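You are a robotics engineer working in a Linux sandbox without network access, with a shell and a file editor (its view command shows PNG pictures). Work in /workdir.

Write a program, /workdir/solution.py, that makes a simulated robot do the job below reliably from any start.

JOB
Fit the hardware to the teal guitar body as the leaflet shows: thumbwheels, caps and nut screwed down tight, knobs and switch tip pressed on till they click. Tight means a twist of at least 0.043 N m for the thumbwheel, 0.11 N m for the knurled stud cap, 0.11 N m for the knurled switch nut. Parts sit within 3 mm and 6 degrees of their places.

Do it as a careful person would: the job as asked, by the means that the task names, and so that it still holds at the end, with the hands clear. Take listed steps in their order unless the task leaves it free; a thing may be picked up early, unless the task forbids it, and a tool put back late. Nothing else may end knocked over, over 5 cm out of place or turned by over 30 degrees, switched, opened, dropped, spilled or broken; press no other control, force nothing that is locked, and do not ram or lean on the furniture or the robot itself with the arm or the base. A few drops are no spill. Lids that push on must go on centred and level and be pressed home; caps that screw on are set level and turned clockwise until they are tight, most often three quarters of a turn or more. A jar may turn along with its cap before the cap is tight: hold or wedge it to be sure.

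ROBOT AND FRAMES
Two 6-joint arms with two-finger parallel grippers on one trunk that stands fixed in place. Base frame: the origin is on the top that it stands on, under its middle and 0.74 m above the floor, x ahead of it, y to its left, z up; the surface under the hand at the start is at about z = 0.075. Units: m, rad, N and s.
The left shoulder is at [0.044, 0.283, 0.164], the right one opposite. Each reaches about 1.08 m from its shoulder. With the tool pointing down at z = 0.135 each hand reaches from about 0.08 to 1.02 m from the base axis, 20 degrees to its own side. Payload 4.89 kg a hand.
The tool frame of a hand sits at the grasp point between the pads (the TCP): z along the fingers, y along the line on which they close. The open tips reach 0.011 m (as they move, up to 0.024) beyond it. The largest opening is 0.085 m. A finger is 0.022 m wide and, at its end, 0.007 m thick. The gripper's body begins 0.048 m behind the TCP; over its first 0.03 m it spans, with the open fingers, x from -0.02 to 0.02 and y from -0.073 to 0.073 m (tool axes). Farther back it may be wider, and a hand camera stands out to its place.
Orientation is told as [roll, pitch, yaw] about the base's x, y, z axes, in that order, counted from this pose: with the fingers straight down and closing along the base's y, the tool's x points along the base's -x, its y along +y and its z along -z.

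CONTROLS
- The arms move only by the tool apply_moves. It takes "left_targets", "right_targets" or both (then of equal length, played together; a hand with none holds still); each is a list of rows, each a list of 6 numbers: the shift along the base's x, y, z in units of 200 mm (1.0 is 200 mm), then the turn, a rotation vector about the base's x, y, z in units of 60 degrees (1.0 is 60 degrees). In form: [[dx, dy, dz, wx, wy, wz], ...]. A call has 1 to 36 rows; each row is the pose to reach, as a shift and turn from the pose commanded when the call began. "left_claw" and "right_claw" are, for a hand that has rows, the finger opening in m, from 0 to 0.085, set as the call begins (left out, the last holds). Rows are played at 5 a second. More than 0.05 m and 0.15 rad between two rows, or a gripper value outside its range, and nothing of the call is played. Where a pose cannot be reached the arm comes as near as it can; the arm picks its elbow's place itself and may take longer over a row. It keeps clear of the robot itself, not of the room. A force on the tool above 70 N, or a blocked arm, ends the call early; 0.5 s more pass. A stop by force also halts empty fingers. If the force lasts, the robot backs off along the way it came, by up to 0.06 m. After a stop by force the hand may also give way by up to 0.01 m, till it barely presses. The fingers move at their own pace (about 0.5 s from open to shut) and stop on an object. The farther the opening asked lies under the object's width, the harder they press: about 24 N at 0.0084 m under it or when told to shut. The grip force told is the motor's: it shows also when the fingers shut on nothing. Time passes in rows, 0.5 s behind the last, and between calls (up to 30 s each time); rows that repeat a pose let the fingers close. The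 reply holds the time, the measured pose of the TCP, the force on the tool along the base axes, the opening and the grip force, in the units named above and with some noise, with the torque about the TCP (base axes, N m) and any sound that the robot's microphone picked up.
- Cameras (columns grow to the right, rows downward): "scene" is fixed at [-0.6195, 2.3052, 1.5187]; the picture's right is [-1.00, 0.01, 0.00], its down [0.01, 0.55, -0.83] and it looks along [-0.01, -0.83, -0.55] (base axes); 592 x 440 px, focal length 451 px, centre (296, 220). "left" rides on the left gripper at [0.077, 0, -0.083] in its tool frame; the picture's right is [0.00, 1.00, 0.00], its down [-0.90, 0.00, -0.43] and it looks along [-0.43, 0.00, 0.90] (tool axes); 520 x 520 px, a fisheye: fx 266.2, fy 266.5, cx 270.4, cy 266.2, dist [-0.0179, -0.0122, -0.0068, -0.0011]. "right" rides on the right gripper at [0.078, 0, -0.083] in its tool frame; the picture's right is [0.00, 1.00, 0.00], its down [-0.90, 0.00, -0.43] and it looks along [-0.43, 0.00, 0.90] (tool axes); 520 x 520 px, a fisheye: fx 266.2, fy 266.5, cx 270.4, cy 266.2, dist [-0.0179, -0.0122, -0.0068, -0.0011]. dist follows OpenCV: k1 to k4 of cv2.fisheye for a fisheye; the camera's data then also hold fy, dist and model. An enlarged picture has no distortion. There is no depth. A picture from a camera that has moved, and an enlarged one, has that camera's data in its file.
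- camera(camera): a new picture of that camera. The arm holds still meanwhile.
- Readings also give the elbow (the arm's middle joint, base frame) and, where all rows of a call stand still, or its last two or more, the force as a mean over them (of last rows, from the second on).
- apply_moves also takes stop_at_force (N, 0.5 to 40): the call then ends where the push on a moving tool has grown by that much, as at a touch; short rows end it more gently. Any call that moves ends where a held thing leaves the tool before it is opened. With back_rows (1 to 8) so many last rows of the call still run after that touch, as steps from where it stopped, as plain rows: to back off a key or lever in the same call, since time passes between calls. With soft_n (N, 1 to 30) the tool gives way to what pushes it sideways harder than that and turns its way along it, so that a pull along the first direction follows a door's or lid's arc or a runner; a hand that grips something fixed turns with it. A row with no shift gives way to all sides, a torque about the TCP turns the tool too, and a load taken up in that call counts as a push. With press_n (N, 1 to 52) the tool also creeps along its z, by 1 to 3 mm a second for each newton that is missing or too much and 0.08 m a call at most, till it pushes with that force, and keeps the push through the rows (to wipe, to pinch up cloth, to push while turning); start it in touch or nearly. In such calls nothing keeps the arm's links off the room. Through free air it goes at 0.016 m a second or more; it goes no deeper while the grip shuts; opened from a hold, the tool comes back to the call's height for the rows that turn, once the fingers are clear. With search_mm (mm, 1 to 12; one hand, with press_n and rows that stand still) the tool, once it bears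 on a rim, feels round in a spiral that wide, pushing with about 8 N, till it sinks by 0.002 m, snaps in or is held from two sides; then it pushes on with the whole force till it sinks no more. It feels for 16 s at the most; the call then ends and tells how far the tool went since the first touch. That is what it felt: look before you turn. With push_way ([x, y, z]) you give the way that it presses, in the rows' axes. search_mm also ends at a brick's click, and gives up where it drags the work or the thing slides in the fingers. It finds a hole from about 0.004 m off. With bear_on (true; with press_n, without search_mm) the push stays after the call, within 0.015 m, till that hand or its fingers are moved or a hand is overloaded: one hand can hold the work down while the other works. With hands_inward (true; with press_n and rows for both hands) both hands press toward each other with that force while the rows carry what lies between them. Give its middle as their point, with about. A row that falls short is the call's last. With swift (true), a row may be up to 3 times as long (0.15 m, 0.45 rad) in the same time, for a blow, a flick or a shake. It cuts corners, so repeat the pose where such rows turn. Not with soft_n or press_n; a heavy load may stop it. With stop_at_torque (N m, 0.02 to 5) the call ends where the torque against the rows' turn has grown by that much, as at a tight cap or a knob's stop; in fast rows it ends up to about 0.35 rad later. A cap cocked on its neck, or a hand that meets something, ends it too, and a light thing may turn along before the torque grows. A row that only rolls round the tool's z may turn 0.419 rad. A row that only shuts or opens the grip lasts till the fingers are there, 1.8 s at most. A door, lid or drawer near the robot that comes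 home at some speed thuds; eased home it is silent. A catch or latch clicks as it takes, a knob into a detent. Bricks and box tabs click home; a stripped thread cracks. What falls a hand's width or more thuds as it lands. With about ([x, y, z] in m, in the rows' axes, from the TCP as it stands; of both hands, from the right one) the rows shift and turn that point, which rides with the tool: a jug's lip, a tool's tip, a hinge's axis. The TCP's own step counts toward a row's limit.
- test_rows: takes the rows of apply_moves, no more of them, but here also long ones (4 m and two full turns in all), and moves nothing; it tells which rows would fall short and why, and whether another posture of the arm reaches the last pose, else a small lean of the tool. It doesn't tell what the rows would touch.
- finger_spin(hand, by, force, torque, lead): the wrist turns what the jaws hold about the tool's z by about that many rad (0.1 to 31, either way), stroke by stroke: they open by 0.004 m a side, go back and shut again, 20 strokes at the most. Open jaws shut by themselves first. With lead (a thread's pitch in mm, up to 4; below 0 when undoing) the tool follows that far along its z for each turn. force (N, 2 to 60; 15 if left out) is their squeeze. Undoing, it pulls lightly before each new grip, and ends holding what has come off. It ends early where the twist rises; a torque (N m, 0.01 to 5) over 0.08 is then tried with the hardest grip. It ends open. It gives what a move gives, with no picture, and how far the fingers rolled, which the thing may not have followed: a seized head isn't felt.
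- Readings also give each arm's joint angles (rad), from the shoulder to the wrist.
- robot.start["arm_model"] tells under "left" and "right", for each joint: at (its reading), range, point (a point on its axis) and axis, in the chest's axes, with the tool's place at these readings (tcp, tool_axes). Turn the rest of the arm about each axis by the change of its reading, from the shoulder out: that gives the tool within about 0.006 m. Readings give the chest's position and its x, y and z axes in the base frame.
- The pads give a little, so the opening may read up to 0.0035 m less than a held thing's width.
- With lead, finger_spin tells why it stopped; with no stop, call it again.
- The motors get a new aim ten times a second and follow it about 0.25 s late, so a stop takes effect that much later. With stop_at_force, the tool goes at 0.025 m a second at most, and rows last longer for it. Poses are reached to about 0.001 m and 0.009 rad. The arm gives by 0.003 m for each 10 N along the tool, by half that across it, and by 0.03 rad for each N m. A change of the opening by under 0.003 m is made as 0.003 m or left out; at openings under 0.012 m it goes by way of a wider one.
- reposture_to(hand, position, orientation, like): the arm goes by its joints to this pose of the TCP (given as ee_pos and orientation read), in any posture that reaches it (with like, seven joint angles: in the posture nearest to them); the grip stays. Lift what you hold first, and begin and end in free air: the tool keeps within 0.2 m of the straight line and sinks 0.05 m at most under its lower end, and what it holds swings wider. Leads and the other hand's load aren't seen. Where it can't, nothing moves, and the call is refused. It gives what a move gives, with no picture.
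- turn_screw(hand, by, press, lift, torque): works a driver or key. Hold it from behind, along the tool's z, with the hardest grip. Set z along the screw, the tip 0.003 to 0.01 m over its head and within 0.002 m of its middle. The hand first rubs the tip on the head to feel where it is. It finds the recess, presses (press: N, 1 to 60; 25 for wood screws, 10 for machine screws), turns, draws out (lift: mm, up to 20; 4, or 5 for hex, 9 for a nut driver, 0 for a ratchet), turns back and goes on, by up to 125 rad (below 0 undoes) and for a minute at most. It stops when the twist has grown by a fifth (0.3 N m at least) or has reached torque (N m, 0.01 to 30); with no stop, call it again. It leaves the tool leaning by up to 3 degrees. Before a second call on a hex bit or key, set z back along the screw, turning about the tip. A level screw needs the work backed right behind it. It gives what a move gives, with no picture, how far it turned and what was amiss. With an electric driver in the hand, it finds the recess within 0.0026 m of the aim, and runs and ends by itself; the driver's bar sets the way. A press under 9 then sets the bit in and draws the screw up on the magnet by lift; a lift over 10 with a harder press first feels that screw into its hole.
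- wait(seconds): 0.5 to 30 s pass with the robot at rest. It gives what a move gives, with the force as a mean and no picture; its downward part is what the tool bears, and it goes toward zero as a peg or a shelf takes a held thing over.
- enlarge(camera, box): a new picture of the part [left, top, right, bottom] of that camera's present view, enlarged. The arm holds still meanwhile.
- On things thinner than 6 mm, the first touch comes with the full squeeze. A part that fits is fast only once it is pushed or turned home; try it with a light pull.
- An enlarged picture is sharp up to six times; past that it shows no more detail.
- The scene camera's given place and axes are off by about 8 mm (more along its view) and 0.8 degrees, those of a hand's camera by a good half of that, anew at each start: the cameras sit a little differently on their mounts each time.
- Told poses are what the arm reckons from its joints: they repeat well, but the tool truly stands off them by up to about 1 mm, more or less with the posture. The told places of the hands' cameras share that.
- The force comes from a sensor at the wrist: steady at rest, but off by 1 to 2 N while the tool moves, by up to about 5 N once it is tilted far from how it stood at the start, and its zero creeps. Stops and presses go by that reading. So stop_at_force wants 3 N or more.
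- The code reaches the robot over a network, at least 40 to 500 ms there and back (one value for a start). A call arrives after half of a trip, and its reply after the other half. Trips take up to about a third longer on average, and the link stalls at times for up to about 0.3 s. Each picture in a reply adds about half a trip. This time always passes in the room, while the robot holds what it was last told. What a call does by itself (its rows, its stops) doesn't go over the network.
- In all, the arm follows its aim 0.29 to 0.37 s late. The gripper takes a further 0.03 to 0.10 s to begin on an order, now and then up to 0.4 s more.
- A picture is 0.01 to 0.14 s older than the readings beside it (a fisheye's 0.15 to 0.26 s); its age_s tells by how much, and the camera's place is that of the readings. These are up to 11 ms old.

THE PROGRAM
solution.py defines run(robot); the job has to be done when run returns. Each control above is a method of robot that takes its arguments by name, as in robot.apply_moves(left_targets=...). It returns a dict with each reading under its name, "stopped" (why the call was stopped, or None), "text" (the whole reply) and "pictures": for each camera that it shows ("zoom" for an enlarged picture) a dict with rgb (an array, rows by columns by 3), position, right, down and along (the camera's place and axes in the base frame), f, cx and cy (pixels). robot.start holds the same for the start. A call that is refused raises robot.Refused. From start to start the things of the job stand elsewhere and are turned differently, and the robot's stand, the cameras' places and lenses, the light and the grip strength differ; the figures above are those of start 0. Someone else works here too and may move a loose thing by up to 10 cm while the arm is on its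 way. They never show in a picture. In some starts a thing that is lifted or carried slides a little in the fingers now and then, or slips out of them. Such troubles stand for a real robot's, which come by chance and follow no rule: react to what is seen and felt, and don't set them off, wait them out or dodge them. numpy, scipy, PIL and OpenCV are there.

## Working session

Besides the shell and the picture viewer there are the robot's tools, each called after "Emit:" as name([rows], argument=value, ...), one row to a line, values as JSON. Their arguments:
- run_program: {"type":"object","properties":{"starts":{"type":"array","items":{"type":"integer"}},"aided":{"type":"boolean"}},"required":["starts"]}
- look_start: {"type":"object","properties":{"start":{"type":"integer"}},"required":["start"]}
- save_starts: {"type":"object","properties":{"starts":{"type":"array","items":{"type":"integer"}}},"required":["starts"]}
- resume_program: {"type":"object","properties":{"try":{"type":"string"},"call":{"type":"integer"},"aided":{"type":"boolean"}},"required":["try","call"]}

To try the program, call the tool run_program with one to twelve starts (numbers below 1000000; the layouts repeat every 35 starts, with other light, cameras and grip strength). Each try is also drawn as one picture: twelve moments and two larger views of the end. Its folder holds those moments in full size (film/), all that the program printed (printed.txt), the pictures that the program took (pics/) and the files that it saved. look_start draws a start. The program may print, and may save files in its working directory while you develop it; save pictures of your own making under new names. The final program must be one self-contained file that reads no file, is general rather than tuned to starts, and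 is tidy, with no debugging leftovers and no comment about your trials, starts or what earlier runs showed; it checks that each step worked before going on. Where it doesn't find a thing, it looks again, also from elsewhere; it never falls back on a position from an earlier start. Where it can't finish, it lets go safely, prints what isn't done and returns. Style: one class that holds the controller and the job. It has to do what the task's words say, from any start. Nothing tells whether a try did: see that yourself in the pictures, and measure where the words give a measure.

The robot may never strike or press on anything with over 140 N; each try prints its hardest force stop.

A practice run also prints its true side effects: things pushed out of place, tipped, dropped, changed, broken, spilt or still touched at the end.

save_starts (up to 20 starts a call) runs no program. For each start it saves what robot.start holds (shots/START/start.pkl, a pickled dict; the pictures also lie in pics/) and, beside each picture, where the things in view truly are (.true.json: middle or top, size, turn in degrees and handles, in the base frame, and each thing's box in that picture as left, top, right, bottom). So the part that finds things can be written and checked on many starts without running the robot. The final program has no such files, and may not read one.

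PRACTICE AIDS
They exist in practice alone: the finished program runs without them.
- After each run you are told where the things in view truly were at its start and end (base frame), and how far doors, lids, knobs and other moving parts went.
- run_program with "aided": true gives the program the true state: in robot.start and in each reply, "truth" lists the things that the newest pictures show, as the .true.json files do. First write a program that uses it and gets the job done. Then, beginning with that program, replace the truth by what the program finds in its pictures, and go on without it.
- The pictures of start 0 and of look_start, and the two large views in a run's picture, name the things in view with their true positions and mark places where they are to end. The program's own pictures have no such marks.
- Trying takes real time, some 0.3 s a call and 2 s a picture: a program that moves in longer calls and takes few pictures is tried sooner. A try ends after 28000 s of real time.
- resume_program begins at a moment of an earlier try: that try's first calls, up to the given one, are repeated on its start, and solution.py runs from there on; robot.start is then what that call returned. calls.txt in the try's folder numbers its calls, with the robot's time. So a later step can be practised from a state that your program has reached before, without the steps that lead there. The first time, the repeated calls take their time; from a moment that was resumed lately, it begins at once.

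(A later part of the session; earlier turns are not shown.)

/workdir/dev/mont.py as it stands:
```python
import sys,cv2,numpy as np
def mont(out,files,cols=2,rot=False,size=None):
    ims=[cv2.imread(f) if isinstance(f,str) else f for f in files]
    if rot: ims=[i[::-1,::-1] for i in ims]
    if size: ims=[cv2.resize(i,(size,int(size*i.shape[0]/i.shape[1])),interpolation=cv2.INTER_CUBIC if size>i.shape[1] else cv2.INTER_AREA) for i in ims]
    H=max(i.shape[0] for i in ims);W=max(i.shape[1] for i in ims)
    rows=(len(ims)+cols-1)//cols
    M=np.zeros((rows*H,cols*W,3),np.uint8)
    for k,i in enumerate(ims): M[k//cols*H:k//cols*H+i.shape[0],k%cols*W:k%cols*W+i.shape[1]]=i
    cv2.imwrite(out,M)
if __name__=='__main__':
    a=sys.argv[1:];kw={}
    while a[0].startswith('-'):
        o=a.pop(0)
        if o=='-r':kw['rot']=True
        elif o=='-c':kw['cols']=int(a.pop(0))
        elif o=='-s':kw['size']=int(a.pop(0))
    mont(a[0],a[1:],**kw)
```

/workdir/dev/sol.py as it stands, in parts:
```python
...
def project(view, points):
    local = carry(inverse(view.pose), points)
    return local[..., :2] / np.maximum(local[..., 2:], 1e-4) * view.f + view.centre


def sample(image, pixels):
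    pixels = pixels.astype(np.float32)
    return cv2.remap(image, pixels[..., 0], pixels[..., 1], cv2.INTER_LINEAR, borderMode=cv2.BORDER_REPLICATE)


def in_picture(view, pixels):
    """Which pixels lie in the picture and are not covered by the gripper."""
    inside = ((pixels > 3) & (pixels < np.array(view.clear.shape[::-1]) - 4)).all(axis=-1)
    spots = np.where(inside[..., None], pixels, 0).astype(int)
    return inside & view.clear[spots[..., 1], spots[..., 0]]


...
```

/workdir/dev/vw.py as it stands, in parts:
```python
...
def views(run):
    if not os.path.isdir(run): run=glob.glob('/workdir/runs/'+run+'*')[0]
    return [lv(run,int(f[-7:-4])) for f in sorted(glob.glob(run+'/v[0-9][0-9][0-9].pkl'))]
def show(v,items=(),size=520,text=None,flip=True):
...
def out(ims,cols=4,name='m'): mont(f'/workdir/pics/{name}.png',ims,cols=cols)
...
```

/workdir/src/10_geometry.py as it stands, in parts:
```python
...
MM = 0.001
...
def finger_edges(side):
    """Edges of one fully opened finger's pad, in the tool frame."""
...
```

Emit:
run_program(starts=[1,2,3,4,5,6,7,8,9,11,14,16], aided=true)

```text
start 1: the program ran to its end; ended at 25 s after 29 calls; force stops 0; side effects: none; picture: runs/012_start1/film.png
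truly, at the start (base frame, m): black pickup middle [0.521, 0.33, 0.013], turned -61.0 degrees; pickup ring middle [0.352, 0.455, 0.004], turned -137.0 degrees; silver pickup middle [0.4, 0.335, 0.013], turned 132.0 degrees; pickup ring middle [0.161, 0.076, 0.004], turned 88.0 degrees; saddle bridge middle [0.243, 0.358, 0.007], turned 155.0 degrees; tailpiece middle [0.558, 0.519, 0.008], turned 11.0 degrees; round switch plate middle [0.49, -0.248, 0.018], turned -92.0 degrees; thumbwheel middle [0.55, -0.249, 0.02], turned -92.0 degrees; knurled stud cap middle [0.19, -0.098, 0.006], turned 93.0 degrees; thumbwheel middle [0.548, -0.309, 0.02], turned -92.0 degrees; knurled stud cap middle [0.319, -0.204, 0.006], turned 89.0 degrees; knurled switch nut middle [0.488, -0.308, 0.02], turned -92.0 degrees; switch tip middle [0.403, -0.367, 0.005], turned 36.0 degrees; gold control knob middle [0.137, -0.212, 0.008], turned -38.0 degrees; gold control knob middle [0.187, -0.044, 0.008], turned -162.0 degrees; black control knob middle [0.248, -0.104, 0.008], turned 21.0 degrees
truly, at the end (base frame, m): black pickup middle [0.521, 0.33, 0.013], turned -61.0 degrees; pickup ring middle [0.352, 0.455, 0.004], turned -137.0 degrees; silver pickup middle [0.4, 0.335, 0.013], turned 132.0 degrees; pickup ring middle [0.161, 0.076, 0.004], turned 88.0 degrees; saddle bridge middle [0.243, 0.358, 0.007], turned 155.0 degrees; tailpiece middle [0.558, 0.519, 0.008], turned 11.0 degrees; round switch plate middle [0.49, -0.248, 0.018], turned -92.0 degrees; thumbwheel middle [0.55, -0.249, 0.02], turned -92.0 degrees; knurled stud cap middle [0.19, -0.098, 0.006], turned 93.0 degrees; thumbwheel middle [0.548, -0.309, 0.02], turned -92.0 degrees; knurled stud cap middle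 [0.319, -0.204, 0.006], turned 89.0 degrees; knurled switch nut middle [0.488, -0.308, 0.02], turned -92.0 degrees; switch tip middle [0.403, -0.367, 0.005], turned 36.0 degrees; gold control knob middle [0.137, -0.212, 0.008], turned -38.0 degrees; gold control knob middle [0.187, -0.044, 0.008], turned -162.0 degrees; black control knob middle [0.248, -0.104, 0.008], turned 21.0 degrees

start 2: the program ran to its end; ended at 26 s after 29 calls; force stops 0; side effects: none; picture: runs/012_start2/film.png
truly, at the start (base frame, m): black pickup middle [0.421, 0.377, 0.013], turned -53.0 degrees; pickup ring middle [0.461, 0.476, 0.004], turned 130.0 degrees; silver pickup middle [0.546, 0.373, 0.013], turned -84.0 degrees; pickup ring middle [0.219, 0.248, 0.004], turned 167.0 degrees; saddle bridge middle [0.226, 0.086, 0.007], turned 175.0 degrees; tailpiece middle [0.306, 0.436, 0.008], turned -155.0 degrees; round switch plate middle [0.513, -0.226, 0.018], turned -101.0 degrees; thumbwheel middle [0.572, -0.237, 0.02], turned -101.0 degrees; knurled stud cap middle [0.242, -0.179, 0.006], turned 130.0 degrees; thumbwheel middle [0.56, -0.296, 0.02], turned -101.0 degrees; knurled stud cap middle [0.427, -0.32, 0.006], turned 103.0 degrees; knurled switch nut middle [0.502, -0.285, 0.02], turned -101.0 degrees; switch tip middle [0.172, -0.115, 0.005], turned -52.0 degrees; gold control knob middle [0.26, -0.409, 0.008], turned 50.0 degrees; gold control knob middle [0.598, -0.363, 0.008], turned -99.0 degrees; black control knob middle [0.246, -0.068, 0.008], turned -178.0 degrees
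truly, at the end (base frame, m): black pickup middle [0.421, 0.377, 0.013], turned -53.0 degrees; pickup ring middle [0.461, 0.476, 0.004], turned 130.0 degrees; silver pickup middle [0.546, 0.373, 0.013], turned -84.0 degrees; pickup ring middle [0.219, 0.248, 0.004], turned 167.0 degrees; saddle bridge middle [0.226, 0.086, 0.007], turned 175.0 degrees; tailpiece middle [0.306, 0.436, 0.008], turned -155.0 degrees; round switch plate middle [0.513, -0.226, 0.018], turned -101.0 degrees; thumbwheel middle [0.572, -0.237, 0.02], turned -101.0 degrees; knurled stud cap middle [0.242, -0.179, 0.006], turned 130.0 degrees; thumbwheel middle [0.56, -0.296, 0.02], turned -101.0 degrees; knurled stud cap middle [0.427, -0.32, 0.006], turned 103.0 degrees; knurled switch nut middle [0.502, -0.285, 0.02], turned -101.0 degrees; switch tip middle [0.172, -0.115, 0.005], turned -52.0 degrees; gold control knob middle [0.26, -0.409, 0.008], turned 50.0 degrees; gold control knob middle [0.598, -0.363, 0.008], turned -99.0 degrees; black control knob middle [0.246, -0.068, 0.008], turned -178.0 degrees

start 3: the program ran to its end; ended at 39 s after 29 calls; force stops 0; side effects: none; picture: runs/012_start3/film.png
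truly, at the start (base frame, m): black pickup middle [0.448, 0.465, 0.013], turned 72.0 degrees; pickup ring middle [0.211, 0.307, 0.004], turned -157.0 degrees; silver pickup middle [0.591, 0.331, 0.013], turned 172.0 degrees; pickup ring middle [0.462, 0.343, 0.004], turned -120.0 degrees; saddle bridge middle [0.2, 0.467, 0.007], turned 144.0 degrees; tailpiece middle [0.329, 0.345, 0.008], turned 101.0 degrees; round switch plate middle [0.466, -0.282, 0.018], turned -74.0 degrees; thumbwheel middle [0.524, -0.265, 0.02], turned -74.0 degrees; knurled stud cap middle [0.337, -0.303, 0.006], turned 91.0 degrees; thumbwheel middle [0.541, -0.323, 0.02], turned -74.0 degrees; knurled stud cap middle [0.363, -0.194, 0.006], turned -171.0 degrees; knurled switch nut middle [0.483, -0.34, 0.02], turned -74.0 degrees; switch tip middle [0.219, -0.169, 0.005], turned -86.0 degrees; gold control knob middle [0.32, -0.209, 0.008], turned 172.0 degrees; gold control knob middle [0.388, -0.318, 0.008], turned 140.0 degrees; black control knob middle [0.379, -0.267, 0.008], turned -153.0 degrees
truly, at the end (base frame, m): black pickup middle [0.448, 0.465, 0.013], turned 72.0 degrees; pickup ring middle [0.211, 0.307, 0.004], turned -157.0 degrees; silver pickup middle [0.591, 0.331, 0.013], turned 172.0 degrees; pickup ring middle [0.462, 0.343, 0.004], turned -120.0 degrees; saddle bridge middle [0.2, 0.467, 0.007], turned 144.0 degrees; tailpiece middle [0.329, 0.345, 0.008], turned 101.0 degrees; round switch plate middle [0.466, -0.282, 0.018], turned -74.0 degrees; thumbwheel middle [0.524, -0.265, 0.02], turned -74.0 degrees; knurled stud cap middle [0.337, -0.303, 0.006], turned 91.0 degrees; thumbwheel middle [0.541, -0.323, 0.02], turned -74.0 degrees; knurled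 stud cap middle [0.363, -0.194, 0.006], turned -171.0 degrees; knurled switch nut middle [0.483, -0.34, 0.02], turned -74.0 degrees; switch tip middle [0.219, -0.169, 0.005], turned -86.0 degrees; gold control knob middle [0.32, -0.209, 0.008], turned 172.0 degrees; gold control knob middle [0.388, -0.318, 0.008], turned 140.0 degrees; black control knob middle [0.379, -0.267, 0.008], turned -153.0 degrees

start 4: the program ran to its end; ended at 26 s after 29 calls; force stops 0; side effects: none; picture: runs/012_start4/film.png
truly, at the start (base frame, m): black pickup middle [0.569, 0.324, 0.013], turned -95.0 degrees; pickup ring middle [0.406, 0.325, 0.004], turned -101.0 degrees; silver pickup middle [0.504, 0.429, 0.013], turned 152.0 degrees; pickup ring middle [0.28, 0.395, 0.004], turned 12.0 degrees; saddle bridge middle [0.43, 0.491, 0.007], turned 19.0 degrees; tailpiece middle [0.181, 0.334, 0.008], turned -20.0 degrees; round switch plate middle [0.441, -0.261, 0.018], turned -68.0 degrees; thumbwheel middle [0.497, -0.239, 0.02], turned -68.0 degrees; knurled stud cap middle [0.254, -0.173, 0.006], turned -70.0 degrees; thumbwheel middle [0.52, -0.294, 0.02], turned -68.0 degrees; knurled stud cap middle [0.173, -0.03, 0.006], turned 104.0 degrees; knurled switch nut middle [0.464, -0.317, 0.02], turned -68.0 degrees; switch tip middle [0.233, -0.218, 0.005], turned 163.0 degrees; gold control knob middle [0.278, -0.333, 0.008], turned -130.0 degrees; gold control knob middle [0.135, -0.182, 0.008], turned -2.0 degrees; black control knob middle [0.591, -0.343, 0.008], turned 7.0 degrees
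truly, at the end (base frame, m): black pickup middle [0.569, 0.324, 0.013], turned -95.0 degrees; pickup ring middle [0.406, 0.325, 0.004], turned -101.0 degrees; silver pickup middle [0.504, 0.429, 0.013], turned 152.0 degrees; pickup ring middle [0.28, 0.395, 0.004], turned 12.0 degrees; saddle bridge middle [0.43, 0.491, 0.007], turned 19.0 degrees; tailpiece middle [0.181, 0.334, 0.008], turned -20.0 degrees; round switch plate middle [0.441, -0.261, 0.018], turned -68.0 degrees; thumbwheel middle [0.497, -0.239, 0.02], turned -68.0 degrees; knurled stud cap middle [0.254, -0.173, 0.006], turned -70.0 degrees; thumbwheel middle [0.52, -0.294, 0.02], turned -68.0 degrees; knurled stud cap middle [0.173, -0.03, 0.006], turned 104.0 degrees; knurled switch nut middle [0.464, -0.317, 0.02], turned -68.0 degrees; switch tip middle [0.233, -0.218, 0.005], turned 163.0 degrees; gold control knob middle [0.278, -0.333, 0.008], turned -130.0 degrees; gold control knob middle [0.135, -0.182, 0.008], turned -2.0 degrees; black control knob middle [0.591, -0.343, 0.008], turned 7.0 degrees

start 5: the program ran to its end; ended at 30 s after 29 calls; force stops 0; side effects: none; picture: runs/012_start5/film.png
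truly, at the start (base frame, m): black pickup middle [0.313, 0.432, 0.013], turned -134.0 degrees; pickup ring middle [0.231, 0.284, 0.004], turned 101.0 degrees; silver pickup middle [0.475, 0.329, 0.013], turned 70.0 degrees; pickup ring middle [0.385, 0.329, 0.004], turned 6.0 degrees; saddle bridge middle [0.193, 0.191, 0.007], turned 17.0 degrees; tailpiece middle [0.081, 0.237, 0.008], turned 25.0 degrees; round switch plate middle [0.471, -0.279, 0.018], turned -88.0 degrees; thumbwheel middle [0.531, -0.277, 0.02], turned -88.0 degrees; knurled stud cap middle [0.528, -0.402, 0.006], turned 179.0 degrees; thumbwheel middle [0.533, -0.337, 0.02], turned -88.0 degrees; knurled stud cap middle [0.294, -0.392, 0.006], turned 23.0 degrees; knurled switch nut middle [0.473, -0.339, 0.02], turned -88.0 degrees; switch tip middle [0.4, -0.352, 0.005], turned 57.0 degrees; gold control knob middle [0.33, -0.269, 0.008], turned -118.0 degrees; gold control knob middle [0.309, -0.327, 0.008], turned -106.0 degrees; black control knob middle [0.122, -0.18, 0.008], turned -115.0 degrees
truly, at the end (base frame, m): black pickup middle [0.313, 0.432, 0.013], turned -134.0 degrees; pickup ring middle [0.231, 0.284, 0.004], turned 101.0 degrees; silver pickup middle [0.475, 0.329, 0.013], turned 70.0 degrees; pickup ring middle [0.385, 0.329, 0.004], turned 6.0 degrees; saddle bridge middle [0.193, 0.191, 0.007], turned 17.0 degrees; tailpiece middle [0.081, 0.237, 0.008], turned 25.0 degrees; round switch plate middle [0.471, -0.279, 0.018], turned -88.0 degrees; thumbwheel middle [0.531, -0.277, 0.02], turned -88.0 degrees; knurled stud cap middle [0.528, -0.402, 0.006], turned 179.0 degrees; thumbwheel middle [0.533, -0.337, 0.02], turned -88.0 degrees; knurled stud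 cap middle [0.294, -0.392, 0.006], turned 23.0 degrees; knurled switch nut middle [0.473, -0.339, 0.02], turned -88.0 degrees; switch tip middle [0.4, -0.352, 0.005], turned 57.0 degrees; gold control knob middle [0.33, -0.269, 0.008], turned -118.0 degrees; gold control knob middle [0.309, -0.327, 0.008], turned -106.0 degrees; black control knob middle [0.122, -0.18, 0.008], turned -115.0 degrees

start 6: the program ran to its end; ended at 34 s after 29 calls; force stops 0; side effects: none; picture: runs/012_start6/film.png
truly, at the start (base frame, m): black pickup middle [0.425, 0.354, 0.013], turned -117.0 degrees; pickup ring middle [0.417, 0.269, 0.004], turned -91.0 degrees; silver pickup middle [0.257, 0.404, 0.013], turned -103.0 degrees; pickup ring middle [0.319, 0.297, 0.004], turned -171.0 degrees; saddle bridge middle [0.199, 0.178, 0.007], turned -145.0 degrees; tailpiece middle [0.145, 0.05, 0.008], turned 120.0 degrees; round switch plate middle [0.484, -0.298, 0.018], turned -88.0 degrees; thumbwheel middle [0.544, -0.296, 0.02], turned -88.0 degrees; knurled stud cap middle [0.31, -0.254, 0.006], turned -37.0 degrees; thumbwheel middle [0.545, -0.356, 0.02], turned -88.0 degrees; knurled stud cap middle [0.284, -0.337, 0.006], turned -35.0 degrees; knurled switch nut middle [0.486, -0.358, 0.02], turned -88.0 degrees; switch tip middle [0.38, -0.281, 0.005], turned 35.0 degrees; gold control knob middle [0.21, -0.102, 0.008], turned 179.0 degrees; gold control knob middle [0.351, -0.365, 0.008], turned 34.0 degrees; black control knob middle [0.146, -0.168, 0.008], turned -20.0 degrees
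truly, at the end (base frame, m): black pickup middle [0.425, 0.354, 0.013], turned -117.0 degrees; pickup ring middle [0.417, 0.269, 0.004], turned -91.0 degrees; silver pickup middle [0.257, 0.404, 0.013], turned -103.0 degrees; pickup ring middle [0.319, 0.297, 0.004], turned -171.0 degrees; saddle bridge middle [0.199, 0.178, 0.007], turned -145.0 degrees; tailpiece middle [0.145, 0.05, 0.008], turned 120.0 degrees; round switch plate middle [0.484, -0.298, 0.018], turned -88.0 degrees; thumbwheel middle [0.544, -0.296, 0.02], turned -88.0 degrees; knurled stud cap middle [0.31, -0.254, 0.006], turned -37.0 degrees; thumbwheel middle [0.545, -0.356, 0.02], turned -88.0 degrees; knurled stud cap middle [0.284, -0.337, 0.006], turned -35.0 degrees; knurled switch nut middle [0.486, -0.358, 0.02], turned -88.0 degrees; switch tip middle [0.38, -0.281, 0.005], turned 35.0 degrees; gold control knob middle [0.21, -0.102, 0.008], turned 179.0 degrees; gold control knob middle [0.351, -0.365, 0.008], turned 34.0 degrees; black control knob middle [0.146, -0.168, 0.008], turned -20.0 degrees

start 7: the program ran to its end; ended at 27 s after 29 calls; force stops 0; side effects: none; picture: runs/012_start7/film.png
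truly, at the start (base frame, m): black pickup middle [0.383, 0.471, 0.013], turned -167.0 degrees; pickup ring middle [0.363, 0.328, 0.004], turned 3.0 degrees; silver pickup middle [0.563, 0.339, 0.013], turned -89.0 degrees; pickup ring middle [0.466, 0.334, 0.004], turned 2.0 degrees; saddle bridge middle [0.526, 0.453, 0.007], turned 53.0 degrees; tailpiece middle [0.169, 0.39, 0.008], turned -173.0 degrees; round switch plate middle [0.51, -0.235, 0.018], turned -90.0 degrees; thumbwheel middle [0.57, -0.235, 0.02], turned -90.0 degrees; knurled stud cap middle [0.196, -0.017, 0.006], turned 148.0 degrees; thumbwheel middle [0.57, -0.295, 0.02], turned -90.0 degrees; knurled stud cap middle [0.344, -0.21, 0.006], turned -74.0 degrees; knurled switch nut middle [0.51, -0.295, 0.02], turned -90.0 degrees; switch tip middle [0.431, -0.216, 0.005], turned -99.0 degrees; gold control knob middle [0.319, -0.331, 0.008], turned -128.0 degrees; gold control knob middle [0.383, -0.362, 0.008], turned -22.0 degrees; black control knob middle [0.243, -0.078, 0.008], turned -154.0 degrees
truly, at the end (base frame, m): black pickup middle [0.383, 0.471, 0.013], turned -167.0 degrees; pickup ring middle [0.363, 0.328, 0.004], turned 3.0 degrees; silver pickup middle [0.563, 0.339, 0.013], turned -89.0 degrees; pickup ring middle [0.466, 0.334, 0.004], turned 2.0 degrees; saddle bridge middle [0.526, 0.453, 0.007], turned 53.0 degrees; tailpiece middle [0.169, 0.39, 0.008], turned -173.0 degrees; round switch plate middle [0.51, -0.235, 0.018], turned -90.0 degrees; thumbwheel middle [0.57, -0.235, 0.02], turned -90.0 degrees; knurled stud cap middle [0.196, -0.017, 0.006], turned 148.0 degrees; thumbwheel middle [0.57, -0.295, 0.02], turned -90.0 degrees; knurled stud cap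 middle [0.344, -0.21, 0.006], turned -74.0 degrees; knurled switch nut middle [0.51, -0.295, 0.02], turned -90.0 degrees; switch tip middle [0.431, -0.216, 0.005], turned -99.0 degrees; gold control knob middle [0.319, -0.331, 0.008], turned -128.0 degrees; gold control knob middle [0.383, -0.362, 0.008], turned -22.0 degrees; black control knob middle [0.243, -0.078, 0.008], turned -154.0 degrees

start 8: the program ran to its end; ended at 30 s after 29 calls; force stops 0; side effects: none; picture: runs/012_start8/film.png
truly, at the start (base frame, m): black pickup middle [0.403, 0.283, 0.013], turned -88.0 degrees; pickup ring middle [0.451, 0.444, 0.004], turned 41.0 degrees; silver pickup middle [0.504, 0.337, 0.013], turned -138.0 degrees; pickup ring middle [0.332, 0.419, 0.004], turned -5.0 degrees; saddle bridge middle [0.293, 0.295, 0.007], turned -61.0 degrees; round switch plate middle [0.476, -0.303, 0.018], turned -95.0 degrees; thumbwheel middle [0.536, -0.308, 0.02], turned -95.0 degrees; knurled stud cap middle [0.255, -0.415, 0.006], turned 177.0 degrees; thumbwheel middle [0.531, -0.368, 0.02], turned -95.0 degrees; knurled stud cap middle [0.445, -0.425, 0.006], turned 95.0 degrees; knurled switch nut middle [0.471, -0.362, 0.02], turned -95.0 degrees; switch tip middle [0.37, -0.323, 0.005], turned -157.0 degrees; gold control knob middle [0.246, -0.307, 0.008], turned -39.0 degrees; gold control knob middle [0.187, -0.131, 0.008], turned 66.0 degrees; black control knob middle [0.321, -0.249, 0.008], turned -35.0 degrees; black control knob middle [0.277, -0.358, 0.008], turned 2.0 degrees
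truly, at the end (base frame, m): black pickup middle [0.403, 0.283, 0.013], turned -88.0 degrees; pickup ring middle [0.451, 0.444, 0.004], turned 41.0 degrees; silver pickup middle [0.504, 0.337, 0.013], turned -138.0 degrees; pickup ring middle [0.332, 0.419, 0.004], turned -5.0 degrees; saddle bridge middle [0.293, 0.295, 0.007], turned -61.0 degrees; tailpiece middle [0.102, 0.284, 0.008], turned 154.0 degrees; round switch plate middle [0.476, -0.303, 0.018], turned -95.0 degrees; thumbwheel middle [0.536, -0.308, 0.02], turned -95.0 degrees; knurled stud cap middle [0.255, -0.415, 0.006], turned 177.0 degrees; thumbwheel middle [0.531, -0.368, 0.02], turned -95.0 degrees; knurled stud cap middle [0.445, -0.425, 0.006], turned 95.0 degrees; knurled switch nut middle [0.471, -0.362, 0.02], turned -95.0 degrees; switch tip middle [0.37, -0.323, 0.005], turned -157.0 degrees; gold control knob middle [0.246, -0.307, 0.008], turned -39.0 degrees; gold control knob middle [0.187, -0.131, 0.008], turned 66.0 degrees; black control knob middle [0.321, -0.249, 0.008], turned -35.0 degrees

start 9: the program ran to its end; ended at 29 s after 29 calls; force stops 0; side effects: none; picture: runs/012_start9/film.png
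truly, at the start (base frame, m): black pickup middle [0.364, 0.478, 0.013], turned -83.0 degrees; pickup ring middle [0.229, 0.321, 0.004], turned -59.0 degrees; silver pickup middle [0.573, 0.348, 0.013], turned 64.0 degrees; pickup ring middle [0.383, 0.374, 0.004], turned -79.0 degrees; saddle bridge middle [0.409, 0.296, 0.007], turned 78.0 degrees; round switch plate middle [0.505, -0.283, 0.018], turned -82.0 degrees; thumbwheel middle [0.565, -0.274, 0.02], turned -82.0 degrees; knurled stud cap middle [0.377, -0.266, 0.006], turned -178.0 degrees; thumbwheel middle [0.573, -0.334, 0.02], turned -82.0 degrees; knurled switch nut middle [0.514, -0.342, 0.02], turned -82.0 degrees; switch tip middle [0.429, -0.188, 0.005], turned 111.0 degrees; black control knob middle [0.166, -0.132, 0.008], turned 16.0 degrees; black control knob middle [0.263, -0.349, 0.008], turned -147.0 degrees; guard rail middle [0.589, -0.46, 0.074], turned 0.0 degrees; guard rail middle [0.541, -0.46, 0.074], turned 0.0 degrees; peg board middle [0.539, -0.308, 0.011], turned -82.0 degrees
truly, at the end (base frame, m): black pickup middle [0.364, 0.478, 0.013], turned -83.0 degrees; pickup ring middle [0.229, 0.321, 0.004], turned -59.0 degrees; silver pickup middle [0.573, 0.348, 0.013], turned 64.0 degrees; pickup ring middle [0.383, 0.374, 0.004], turned -79.0 degrees; saddle bridge middle [0.409, 0.296, 0.007], turned 78.0 degrees; tailpiece middle [0.12, 0.131, 0.008], turned 0.0 degrees; round switch plate middle [0.505, -0.283, 0.018], turned -82.0 degrees; thumbwheel middle [0.565, -0.274, 0.02], turned -82.0 degrees; knurled stud cap middle [0.377, -0.266, 0.006], turned -178.0 degrees; thumbwheel middle [0.573, -0.334, 0.02], turned -82.0 degrees; knurled stud cap middle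 [0.162, -0.255, 0.006], turned -138.0 degrees; knurled switch nut middle [0.514, -0.342, 0.02], turned -82.0 degrees; switch tip middle [0.429, -0.188, 0.005], turned 111.0 degrees; gold control knob middle [0.113, -0.215, 0.008], turned -14.0 degrees; gold control knob middle [0.172, -0.311, 0.008], turned -12.0 degrees; black control knob middle [0.166, -0.132, 0.008], turned 16.0 degrees

start 11: the program ran to its end; ended at 27 s after 29 calls; force stops 0; side effects: none; picture: runs/012_start11/film.png
truly, at the start (base frame, m): black pickup middle [0.491, 0.356, 0.013], turned 80.0 degrees; pickup ring middle [0.369, 0.537, 0.004], turned 130.0 degrees; silver pickup middle [0.472, 0.502, 0.013], turned 143.0 degrees; pickup ring middle [0.364, 0.417, 0.004], turned -55.0 degrees; saddle bridge middle [0.207, 0.409, 0.007], turned -97.0 degrees; tailpiece middle [0.272, 0.53, 0.008], turned -169.0 degrees; round switch plate middle [0.482, -0.161, 0.018], turned -90.0 degrees; thumbwheel middle [0.542, -0.16, 0.02], turned -90.0 degrees; knurled stud cap middle [0.117, 0.086, 0.006], turned 98.0 degrees; thumbwheel middle [0.542, -0.22, 0.02], turned -90.0 degrees; knurled stud cap middle [0.141, -0.268, 0.006], turned 84.0 degrees; knurled switch nut middle [0.482, -0.221, 0.02], turned -90.0 degrees; switch tip middle [0.404, -0.148, 0.005], turned 111.0 degrees; gold control knob middle [0.313, -0.235, 0.008], turned -69.0 degrees; gold control knob middle [0.274, -0.186, 0.008], turned -122.0 degrees; black control knob middle [0.116, -0.123, 0.008], turned -4.0 degrees
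truly, at the end (base frame, m): black pickup middle [0.491, 0.356, 0.013], turned 80.0 degrees; pickup ring middle [0.369, 0.537, 0.004], turned 130.0 degrees; silver pickup middle [0.472, 0.502, 0.013], turned 143.0 degrees; pickup ring middle [0.364, 0.417, 0.004], turned -55.0 degrees; saddle bridge middle [0.207, 0.409, 0.007], turned -97.0 degrees; tailpiece middle [0.272, 0.53, 0.008], turned -169.0 degrees; round switch plate middle [0.482, -0.161, 0.018], turned -90.0 degrees; thumbwheel middle [0.542, -0.16, 0.02], turned -90.0 degrees; knurled stud cap middle [0.117, 0.086, 0.006], turned 98.0 degrees; thumbwheel middle [0.542, -0.22, 0.02], turned -90.0 degrees; knurled stud cap middle [0.141, -0.268, 0.006], turned 84.0 degrees; knurled switch nut middle [0.482, -0.221, 0.02], turned -90.0 degrees; switch tip middle [0.404, -0.148, 0.005], turned 111.0 degrees; gold control knob middle [0.313, -0.235, 0.008], turned -69.0 degrees; gold control knob middle [0.274, -0.186, 0.008], turned -122.0 degrees; black control knob middle [0.116, -0.123, 0.008], turned -4.0 degrees

start 14: the program ran to its end; ended at 30 s after 29 calls; force stops 0; side effects: none; picture: runs/012_start14/film.png
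truly, at the start (base frame, m): black pickup middle [0.475, 0.313, 0.013], turned -114.0 degrees; pickup ring middle [0.459, 0.495, 0.004], turned -37.0 degrees; silver pickup middle [0.571, 0.481, 0.013], turned 176.0 degrees; pickup ring middle [0.52, 0.389, 0.004], turned 102.0 degrees; saddle bridge middle [0.218, 0.33, 0.007], turned 3.0 degrees; tailpiece middle [0.298, 0.459, 0.008], turned 20.0 degrees; round switch plate middle [0.523, -0.229, 0.018], turned -86.0 degrees; thumbwheel middle [0.583, -0.224, 0.02], turned -86.0 degrees; knurled stud cap middle [0.171, -0.097, 0.006], turned 135.0 degrees; thumbwheel middle [0.587, -0.284, 0.02], turned -86.0 degrees; knurled stud cap middle [0.59, -0.357, 0.006], turned 87.0 degrees; knurled switch nut middle [0.528, -0.289, 0.02], turned -86.0 degrees; switch tip middle [0.366, -0.237, 0.005], turned 11.0 degrees; gold control knob middle [0.17, -0.198, 0.008], turned -158.0 degrees; gold control knob middle [0.402, -0.289, 0.008], turned 101.0 degrees; black control knob middle [0.221, -0.364, 0.008], turned 174.0 degrees
truly, at the end (base frame, m): black pickup middle [0.475, 0.313, 0.013], turned -114.0 degrees; pickup ring middle [0.459, 0.495, 0.004], turned -37.0 degrees; silver pickup middle [0.571, 0.481, 0.013], turned 176.0 degrees; pickup ring middle [0.52, 0.389, 0.004], turned 102.0 degrees; saddle bridge middle [0.218, 0.33, 0.007], turned 3.0 degrees; tailpiece middle [0.298, 0.459, 0.008], turned 20.0 degrees; round switch plate middle [0.523, -0.229, 0.018], turned -86.0 degrees; thumbwheel middle [0.583, -0.224, 0.02], turned -86.0 degrees; knurled stud cap middle [0.171, -0.097, 0.006], turned 135.0 degrees; thumbwheel middle [0.587, -0.284, 0.02], turned -86.0 degrees; knurled stud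 cap middle [0.59, -0.357, 0.006], turned 87.0 degrees; knurled switch nut middle [0.528, -0.289, 0.02], turned -86.0 degrees; switch tip middle [0.366, -0.237, 0.005], turned 11.0 degrees; gold control knob middle [0.17, -0.198, 0.008], turned -158.0 degrees; gold control knob middle [0.402, -0.289, 0.008], turned 101.0 degrees; black control knob middle [0.221, -0.364, 0.008], turned 174.0 degrees

start 16: the program ran to its end; ended at 31 s after 29 calls; force stops 0; side effects: none; picture: runs/012_start16/film.png
truly, at the start (base frame, m): black pickup middle [0.237, 0.655, 0.013], turned -117.0 degrees; pickup ring middle [0.183, 0.491, 0.004], turned 86.0 degrees; silver pickup middle [0.554, 0.579, 0.013], turned -71.0 degrees; pickup ring middle [0.45, 0.697, 0.004], turned -74.0 degrees; saddle bridge middle [0.202, 0.357, 0.007], turned 111.0 degrees; tailpiece middle [0.404, 0.565, 0.008], turned 16.0 degrees; round switch plate middle [0.519, -0.023, 0.018], turned -92.0 degrees; thumbwheel middle [0.579, -0.025, 0.02], turned -92.0 degrees; knurled stud cap middle [0.17, 0.051, 0.006], turned 16.0 degrees; thumbwheel middle [0.577, -0.085, 0.02], turned -92.0 degrees; knurled stud cap middle [0.397, -0.09, 0.006], turned 72.0 degrees; knurled switch nut middle [0.517, -0.083, 0.02], turned -92.0 degrees; switch tip middle [0.39, -0.035, 0.005], turned -106.0 degrees; gold control knob middle [0.583, -0.155, 0.008], turned 104.0 degrees; gold control knob middle [0.401, 0.005, 0.008], turned 22.0 degrees; black control knob middle [0.467, -0.17, 0.008], turned -2.0 degrees
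truly, at the end (base frame, m): black pickup middle [0.237, 0.655, 0.013], turned -117.0 degrees; pickup ring middle [0.183, 0.491, 0.004], turned 86.0 degrees; silver pickup middle [0.554, 0.579, 0.013], turned -71.0 degrees; pickup ring middle [0.45, 0.697, 0.004], turned -74.0 degrees; saddle bridge middle [0.202, 0.357, 0.007], turned 111.0 degrees; tailpiece middle [0.404, 0.565, 0.008], turned 16.0 degrees; round switch plate middle [0.519, -0.023, 0.018], turned -92.0 degrees; thumbwheel middle [0.579, -0.025, 0.02], turned -92.0 degrees; knurled stud cap middle [0.17, 0.051, 0.006], turned 16.0 degrees; thumbwheel middle [0.577, -0.085, 0.02], turned -92.0 degrees; knurled stud cap middle [0.397, -0.09, 0.006], turned 72.0 degrees; knurled switch nut middle [0.517, -0.083, 0.02], turned -92.0 degrees; switch tip middle [0.39, -0.035, 0.005], turned -106.0 degrees; gold control knob middle [0.583, -0.155, 0.008], turned 104.0 degrees; gold control knob middle [0.401, 0.005, 0.008], turned 22.0 degrees; black control knob middle [0.467, -0.17, 0.008], turned -2.0 degrees
```

```bash
cd /workdir; for d in runs/012_*; do echo $d $(head -2 $d/log.txt | cut -c1-70 | tr '\n' ' ') $(grep wall $d/log.txt | awk '{printf "%.0f %.0f", $2-1798220000, $3-$2}') $(grep -c 'out of reach' $d/log.txt); done; python3 - <<'E'
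import sys; sys.path.insert(0,'dev')
from vw import *
for s in (1,2,3,4,5,6,7,8,9,11,14,16):
    T={}
    for v in views(f'/workdir/runs/012_start{s}'):
        for t in v.truth or []: T[(t['name'],tuple(t.get('centre',t.get('top',[]))))]=t
    pickle.dump(list(T.values()),open(f'runs/012_start{s}/all.pkl','wb'))
    g=[t for t in T.values() if t['name']=='teal guitar body' or 'guitar body' in t['name'] and 'leaf' not in t['name']]
    if s==1:
        for t in T.values():
            if not any(w in t['name'] for w in('pickup','knob','switch','cap','wheel','bridge','tailp')): print({a:b for a,b in t.items() if a not in('box','tilt')})
    c=np.array(g[0]['centre']) if g else np.zeros(3)
    print(s,len(T),c,g[0]['yaw'] if g else None,[(t['name'][:9],(np.array(t['centre'])-c)[:2].round(3).tolist(),t['yaw']) for t in T.values() if any(w in t['name'] for w in('leaflet','guard','peg'))])
E
```

```text
runs/012_start1 left 0.9534883720930233 [-0.55 1.22 2.89] [ 2.29 0.98 -1.24] right 0.9651162790697675 [ 1.9 4. -4.2] [-6.03 14.16 0.46] 812 29 0
runs/012_start11 left 0.9825581395348837 [ 2.13 3.69 -4.92] [ 4.56 3.13 -9.97] right 0.9709302325581395 [3.81 1.79 4.28] [ 5.77 -7.24 1.18] 770 28 0
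runs/012_start14 left 0.9825581395348837 [ 1.86 1.84 -6.14] [-0.26 -4.09 10.21] right 0.9709302325581395 [0.63 0.01 1.09] [ 2.94 -0.97 -2.98] 772 30 0
runs/012_start16 left 0.9941860465116279 [-0.06 0.75 -4.79] [-0.4 -3.38 -1.05] right 0.313953488372093 [ 6.99 -1.54 -1.17] [ 6.2 10.44 -1.27] 817 32 0
runs/012_start2 left 0.9651162790697675 [-4.66 -0.12 10.78] [ 2.98 -0.59 -1.85] right 0.9767441860465116 [ -2.61 -3.73 -12.18] [-2.62 -1.36 -0.07] 793 34 0
runs/012_start3 left 0.9883720930232558 [ 5.18 -1. -10.21] [ 2.46 -1.75 -4.24] right 0.9767441860465116 [ 1.19 2.3 -6.01] [ 1.08 1.18 -10.79] 813 36 0
runs/012_start4 left 0.9709302325581395 [ 0.57 -3.59 -4.06] [ 8.55 4.82 -2.31] right 0.9825581395348837 [-0.8 -0.17 0.74] [-3.2 0.26 -1.74] 771 28 0
runs/012_start5 left 0.9709302325581395 [3.93 6.29 8.95] [ 8.76 -1.79 7.34] right 0.9825581395348837 [-2.9 -3.36 -3.76] [ 3.97 -3.52 5.66] 811 32 0
runs/012_start6 left 0.9767441860465116 [ 3.46 -1.44 -0.19] [-11.96 -4.76 -1.53] right 0.9767441860465116 [-2.8 -0.4 1.29] [ 4.01 -5.99 -4.56] 772 31 0
runs/012_start7 left 0.9593023255813954 [-0.88 3.89 1.65] [-3.64 2.11 -3.94] right 0.9651162790697675 [-1.4 -1.19 -3.33] [7.14 1.2 4.83] 791 34 0
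runs/012_start8 left 0.9593023255813954 [-1.65 0.27 1.66] [-2.75 7.86 -5.97] right 0.9941860465116279 [ 0.84 0.1 -2.6 ] [-9.29 1.08 -2.14] 794 38 0
runs/012_start9 left 0.9883720930232558 [ 1.57 -2.17 6.05] [-3.81 -2.57 9.42] right 0.9941860465116279 [-1.37 -1.5 -4.08] [ 3.08 1.18 -6.5 ] 790 37 0
1 16 [0. 0. 0.] None []
2 16 [0. 0. 0.] None []
3 16 [0. 0. 0.] None []
4 16 [0. 0. 0.] None []
5 16 [0. 0. 0.] None []
6 16 [0. 0. 0.] None []
7 16 [0. 0. 0.] None []
8 17 [0. 0. 0.] None []
9 24 [0.45 0.05 0.03] -90.0 [('guard rai', [0.139, -0.511], 0.0), ('guard rai', [0.091, -0.511], 0.0), ('peg board', [0.089, -0.359], -82.0), ('guitar bo', [0.286, -0.021], -90.0)]
11 16 [0. 0. 0.] None []
14 16 [0. 0. 0.] None []
16 16 [0. 0. 0.] None []
```

```bash
cd /workdir; cat >> dev/vw.py <<'E'
def mosaic(V,z=0,ppm=.6,x=(0.02,.72),y=(-.56,.82)):
    xs=np.arange(x[1],x[0],-MM/ppm); ys=np.arange(y[1],y[0],-MM/ppm); Y,X=np.meshgrid(ys,xs); P=np.stack([X,Y,np.full_like(X,z)],-1)
    im=np.zeros(X.shape+(3,),np.float32); best=np.full(X.shape,1e9)
    for v in V:
        px=project(v,P); d=np.where(in_picture(v,px),np.hypot(X-v.pose[0,3],Y-v.pose[1,3]),1e9); m=d<best
        im[m]=sample(v.image,px)[m]; best=np.minimum(best,d)
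    return im[:,:,::-1].astype(np.uint8).copy(),(lambda p:(int((y[1]-p[1])*1000*ppm),int((x[1]-p[0])*1000*ppm)))
E
python3 - <<'E'
import sys; sys.path.insert(0,'dev')
from vw import *
ims=[]
for s in (1,2,3,4,5,6,7,8,9,11,14,16):
    V=views(f'/workdir/runs/012_start{s}'); im,_=mosaic(V[6:],ppm=.46); cv2.putText(im,str(s),(5,20),0,.7,(0,255,255),2); ims.append(im)
out(ims,3)
both=np.vstack([finger_edges(s) for s in (-1,1)])
def sh(v):
    im=show(v,[(v.tool,both)],size=400,flip=False); m=cv2.resize(v.clear.astype(np.uint8),(400,400)); cv2.drawContours(im,cv2.findContours(m,1,1)[0],-1,(0,255,0),1); return im
out([sh(v) for v in V[3:6]+V[6:8]],5,'m2')
E
```

```text
(no output)
```

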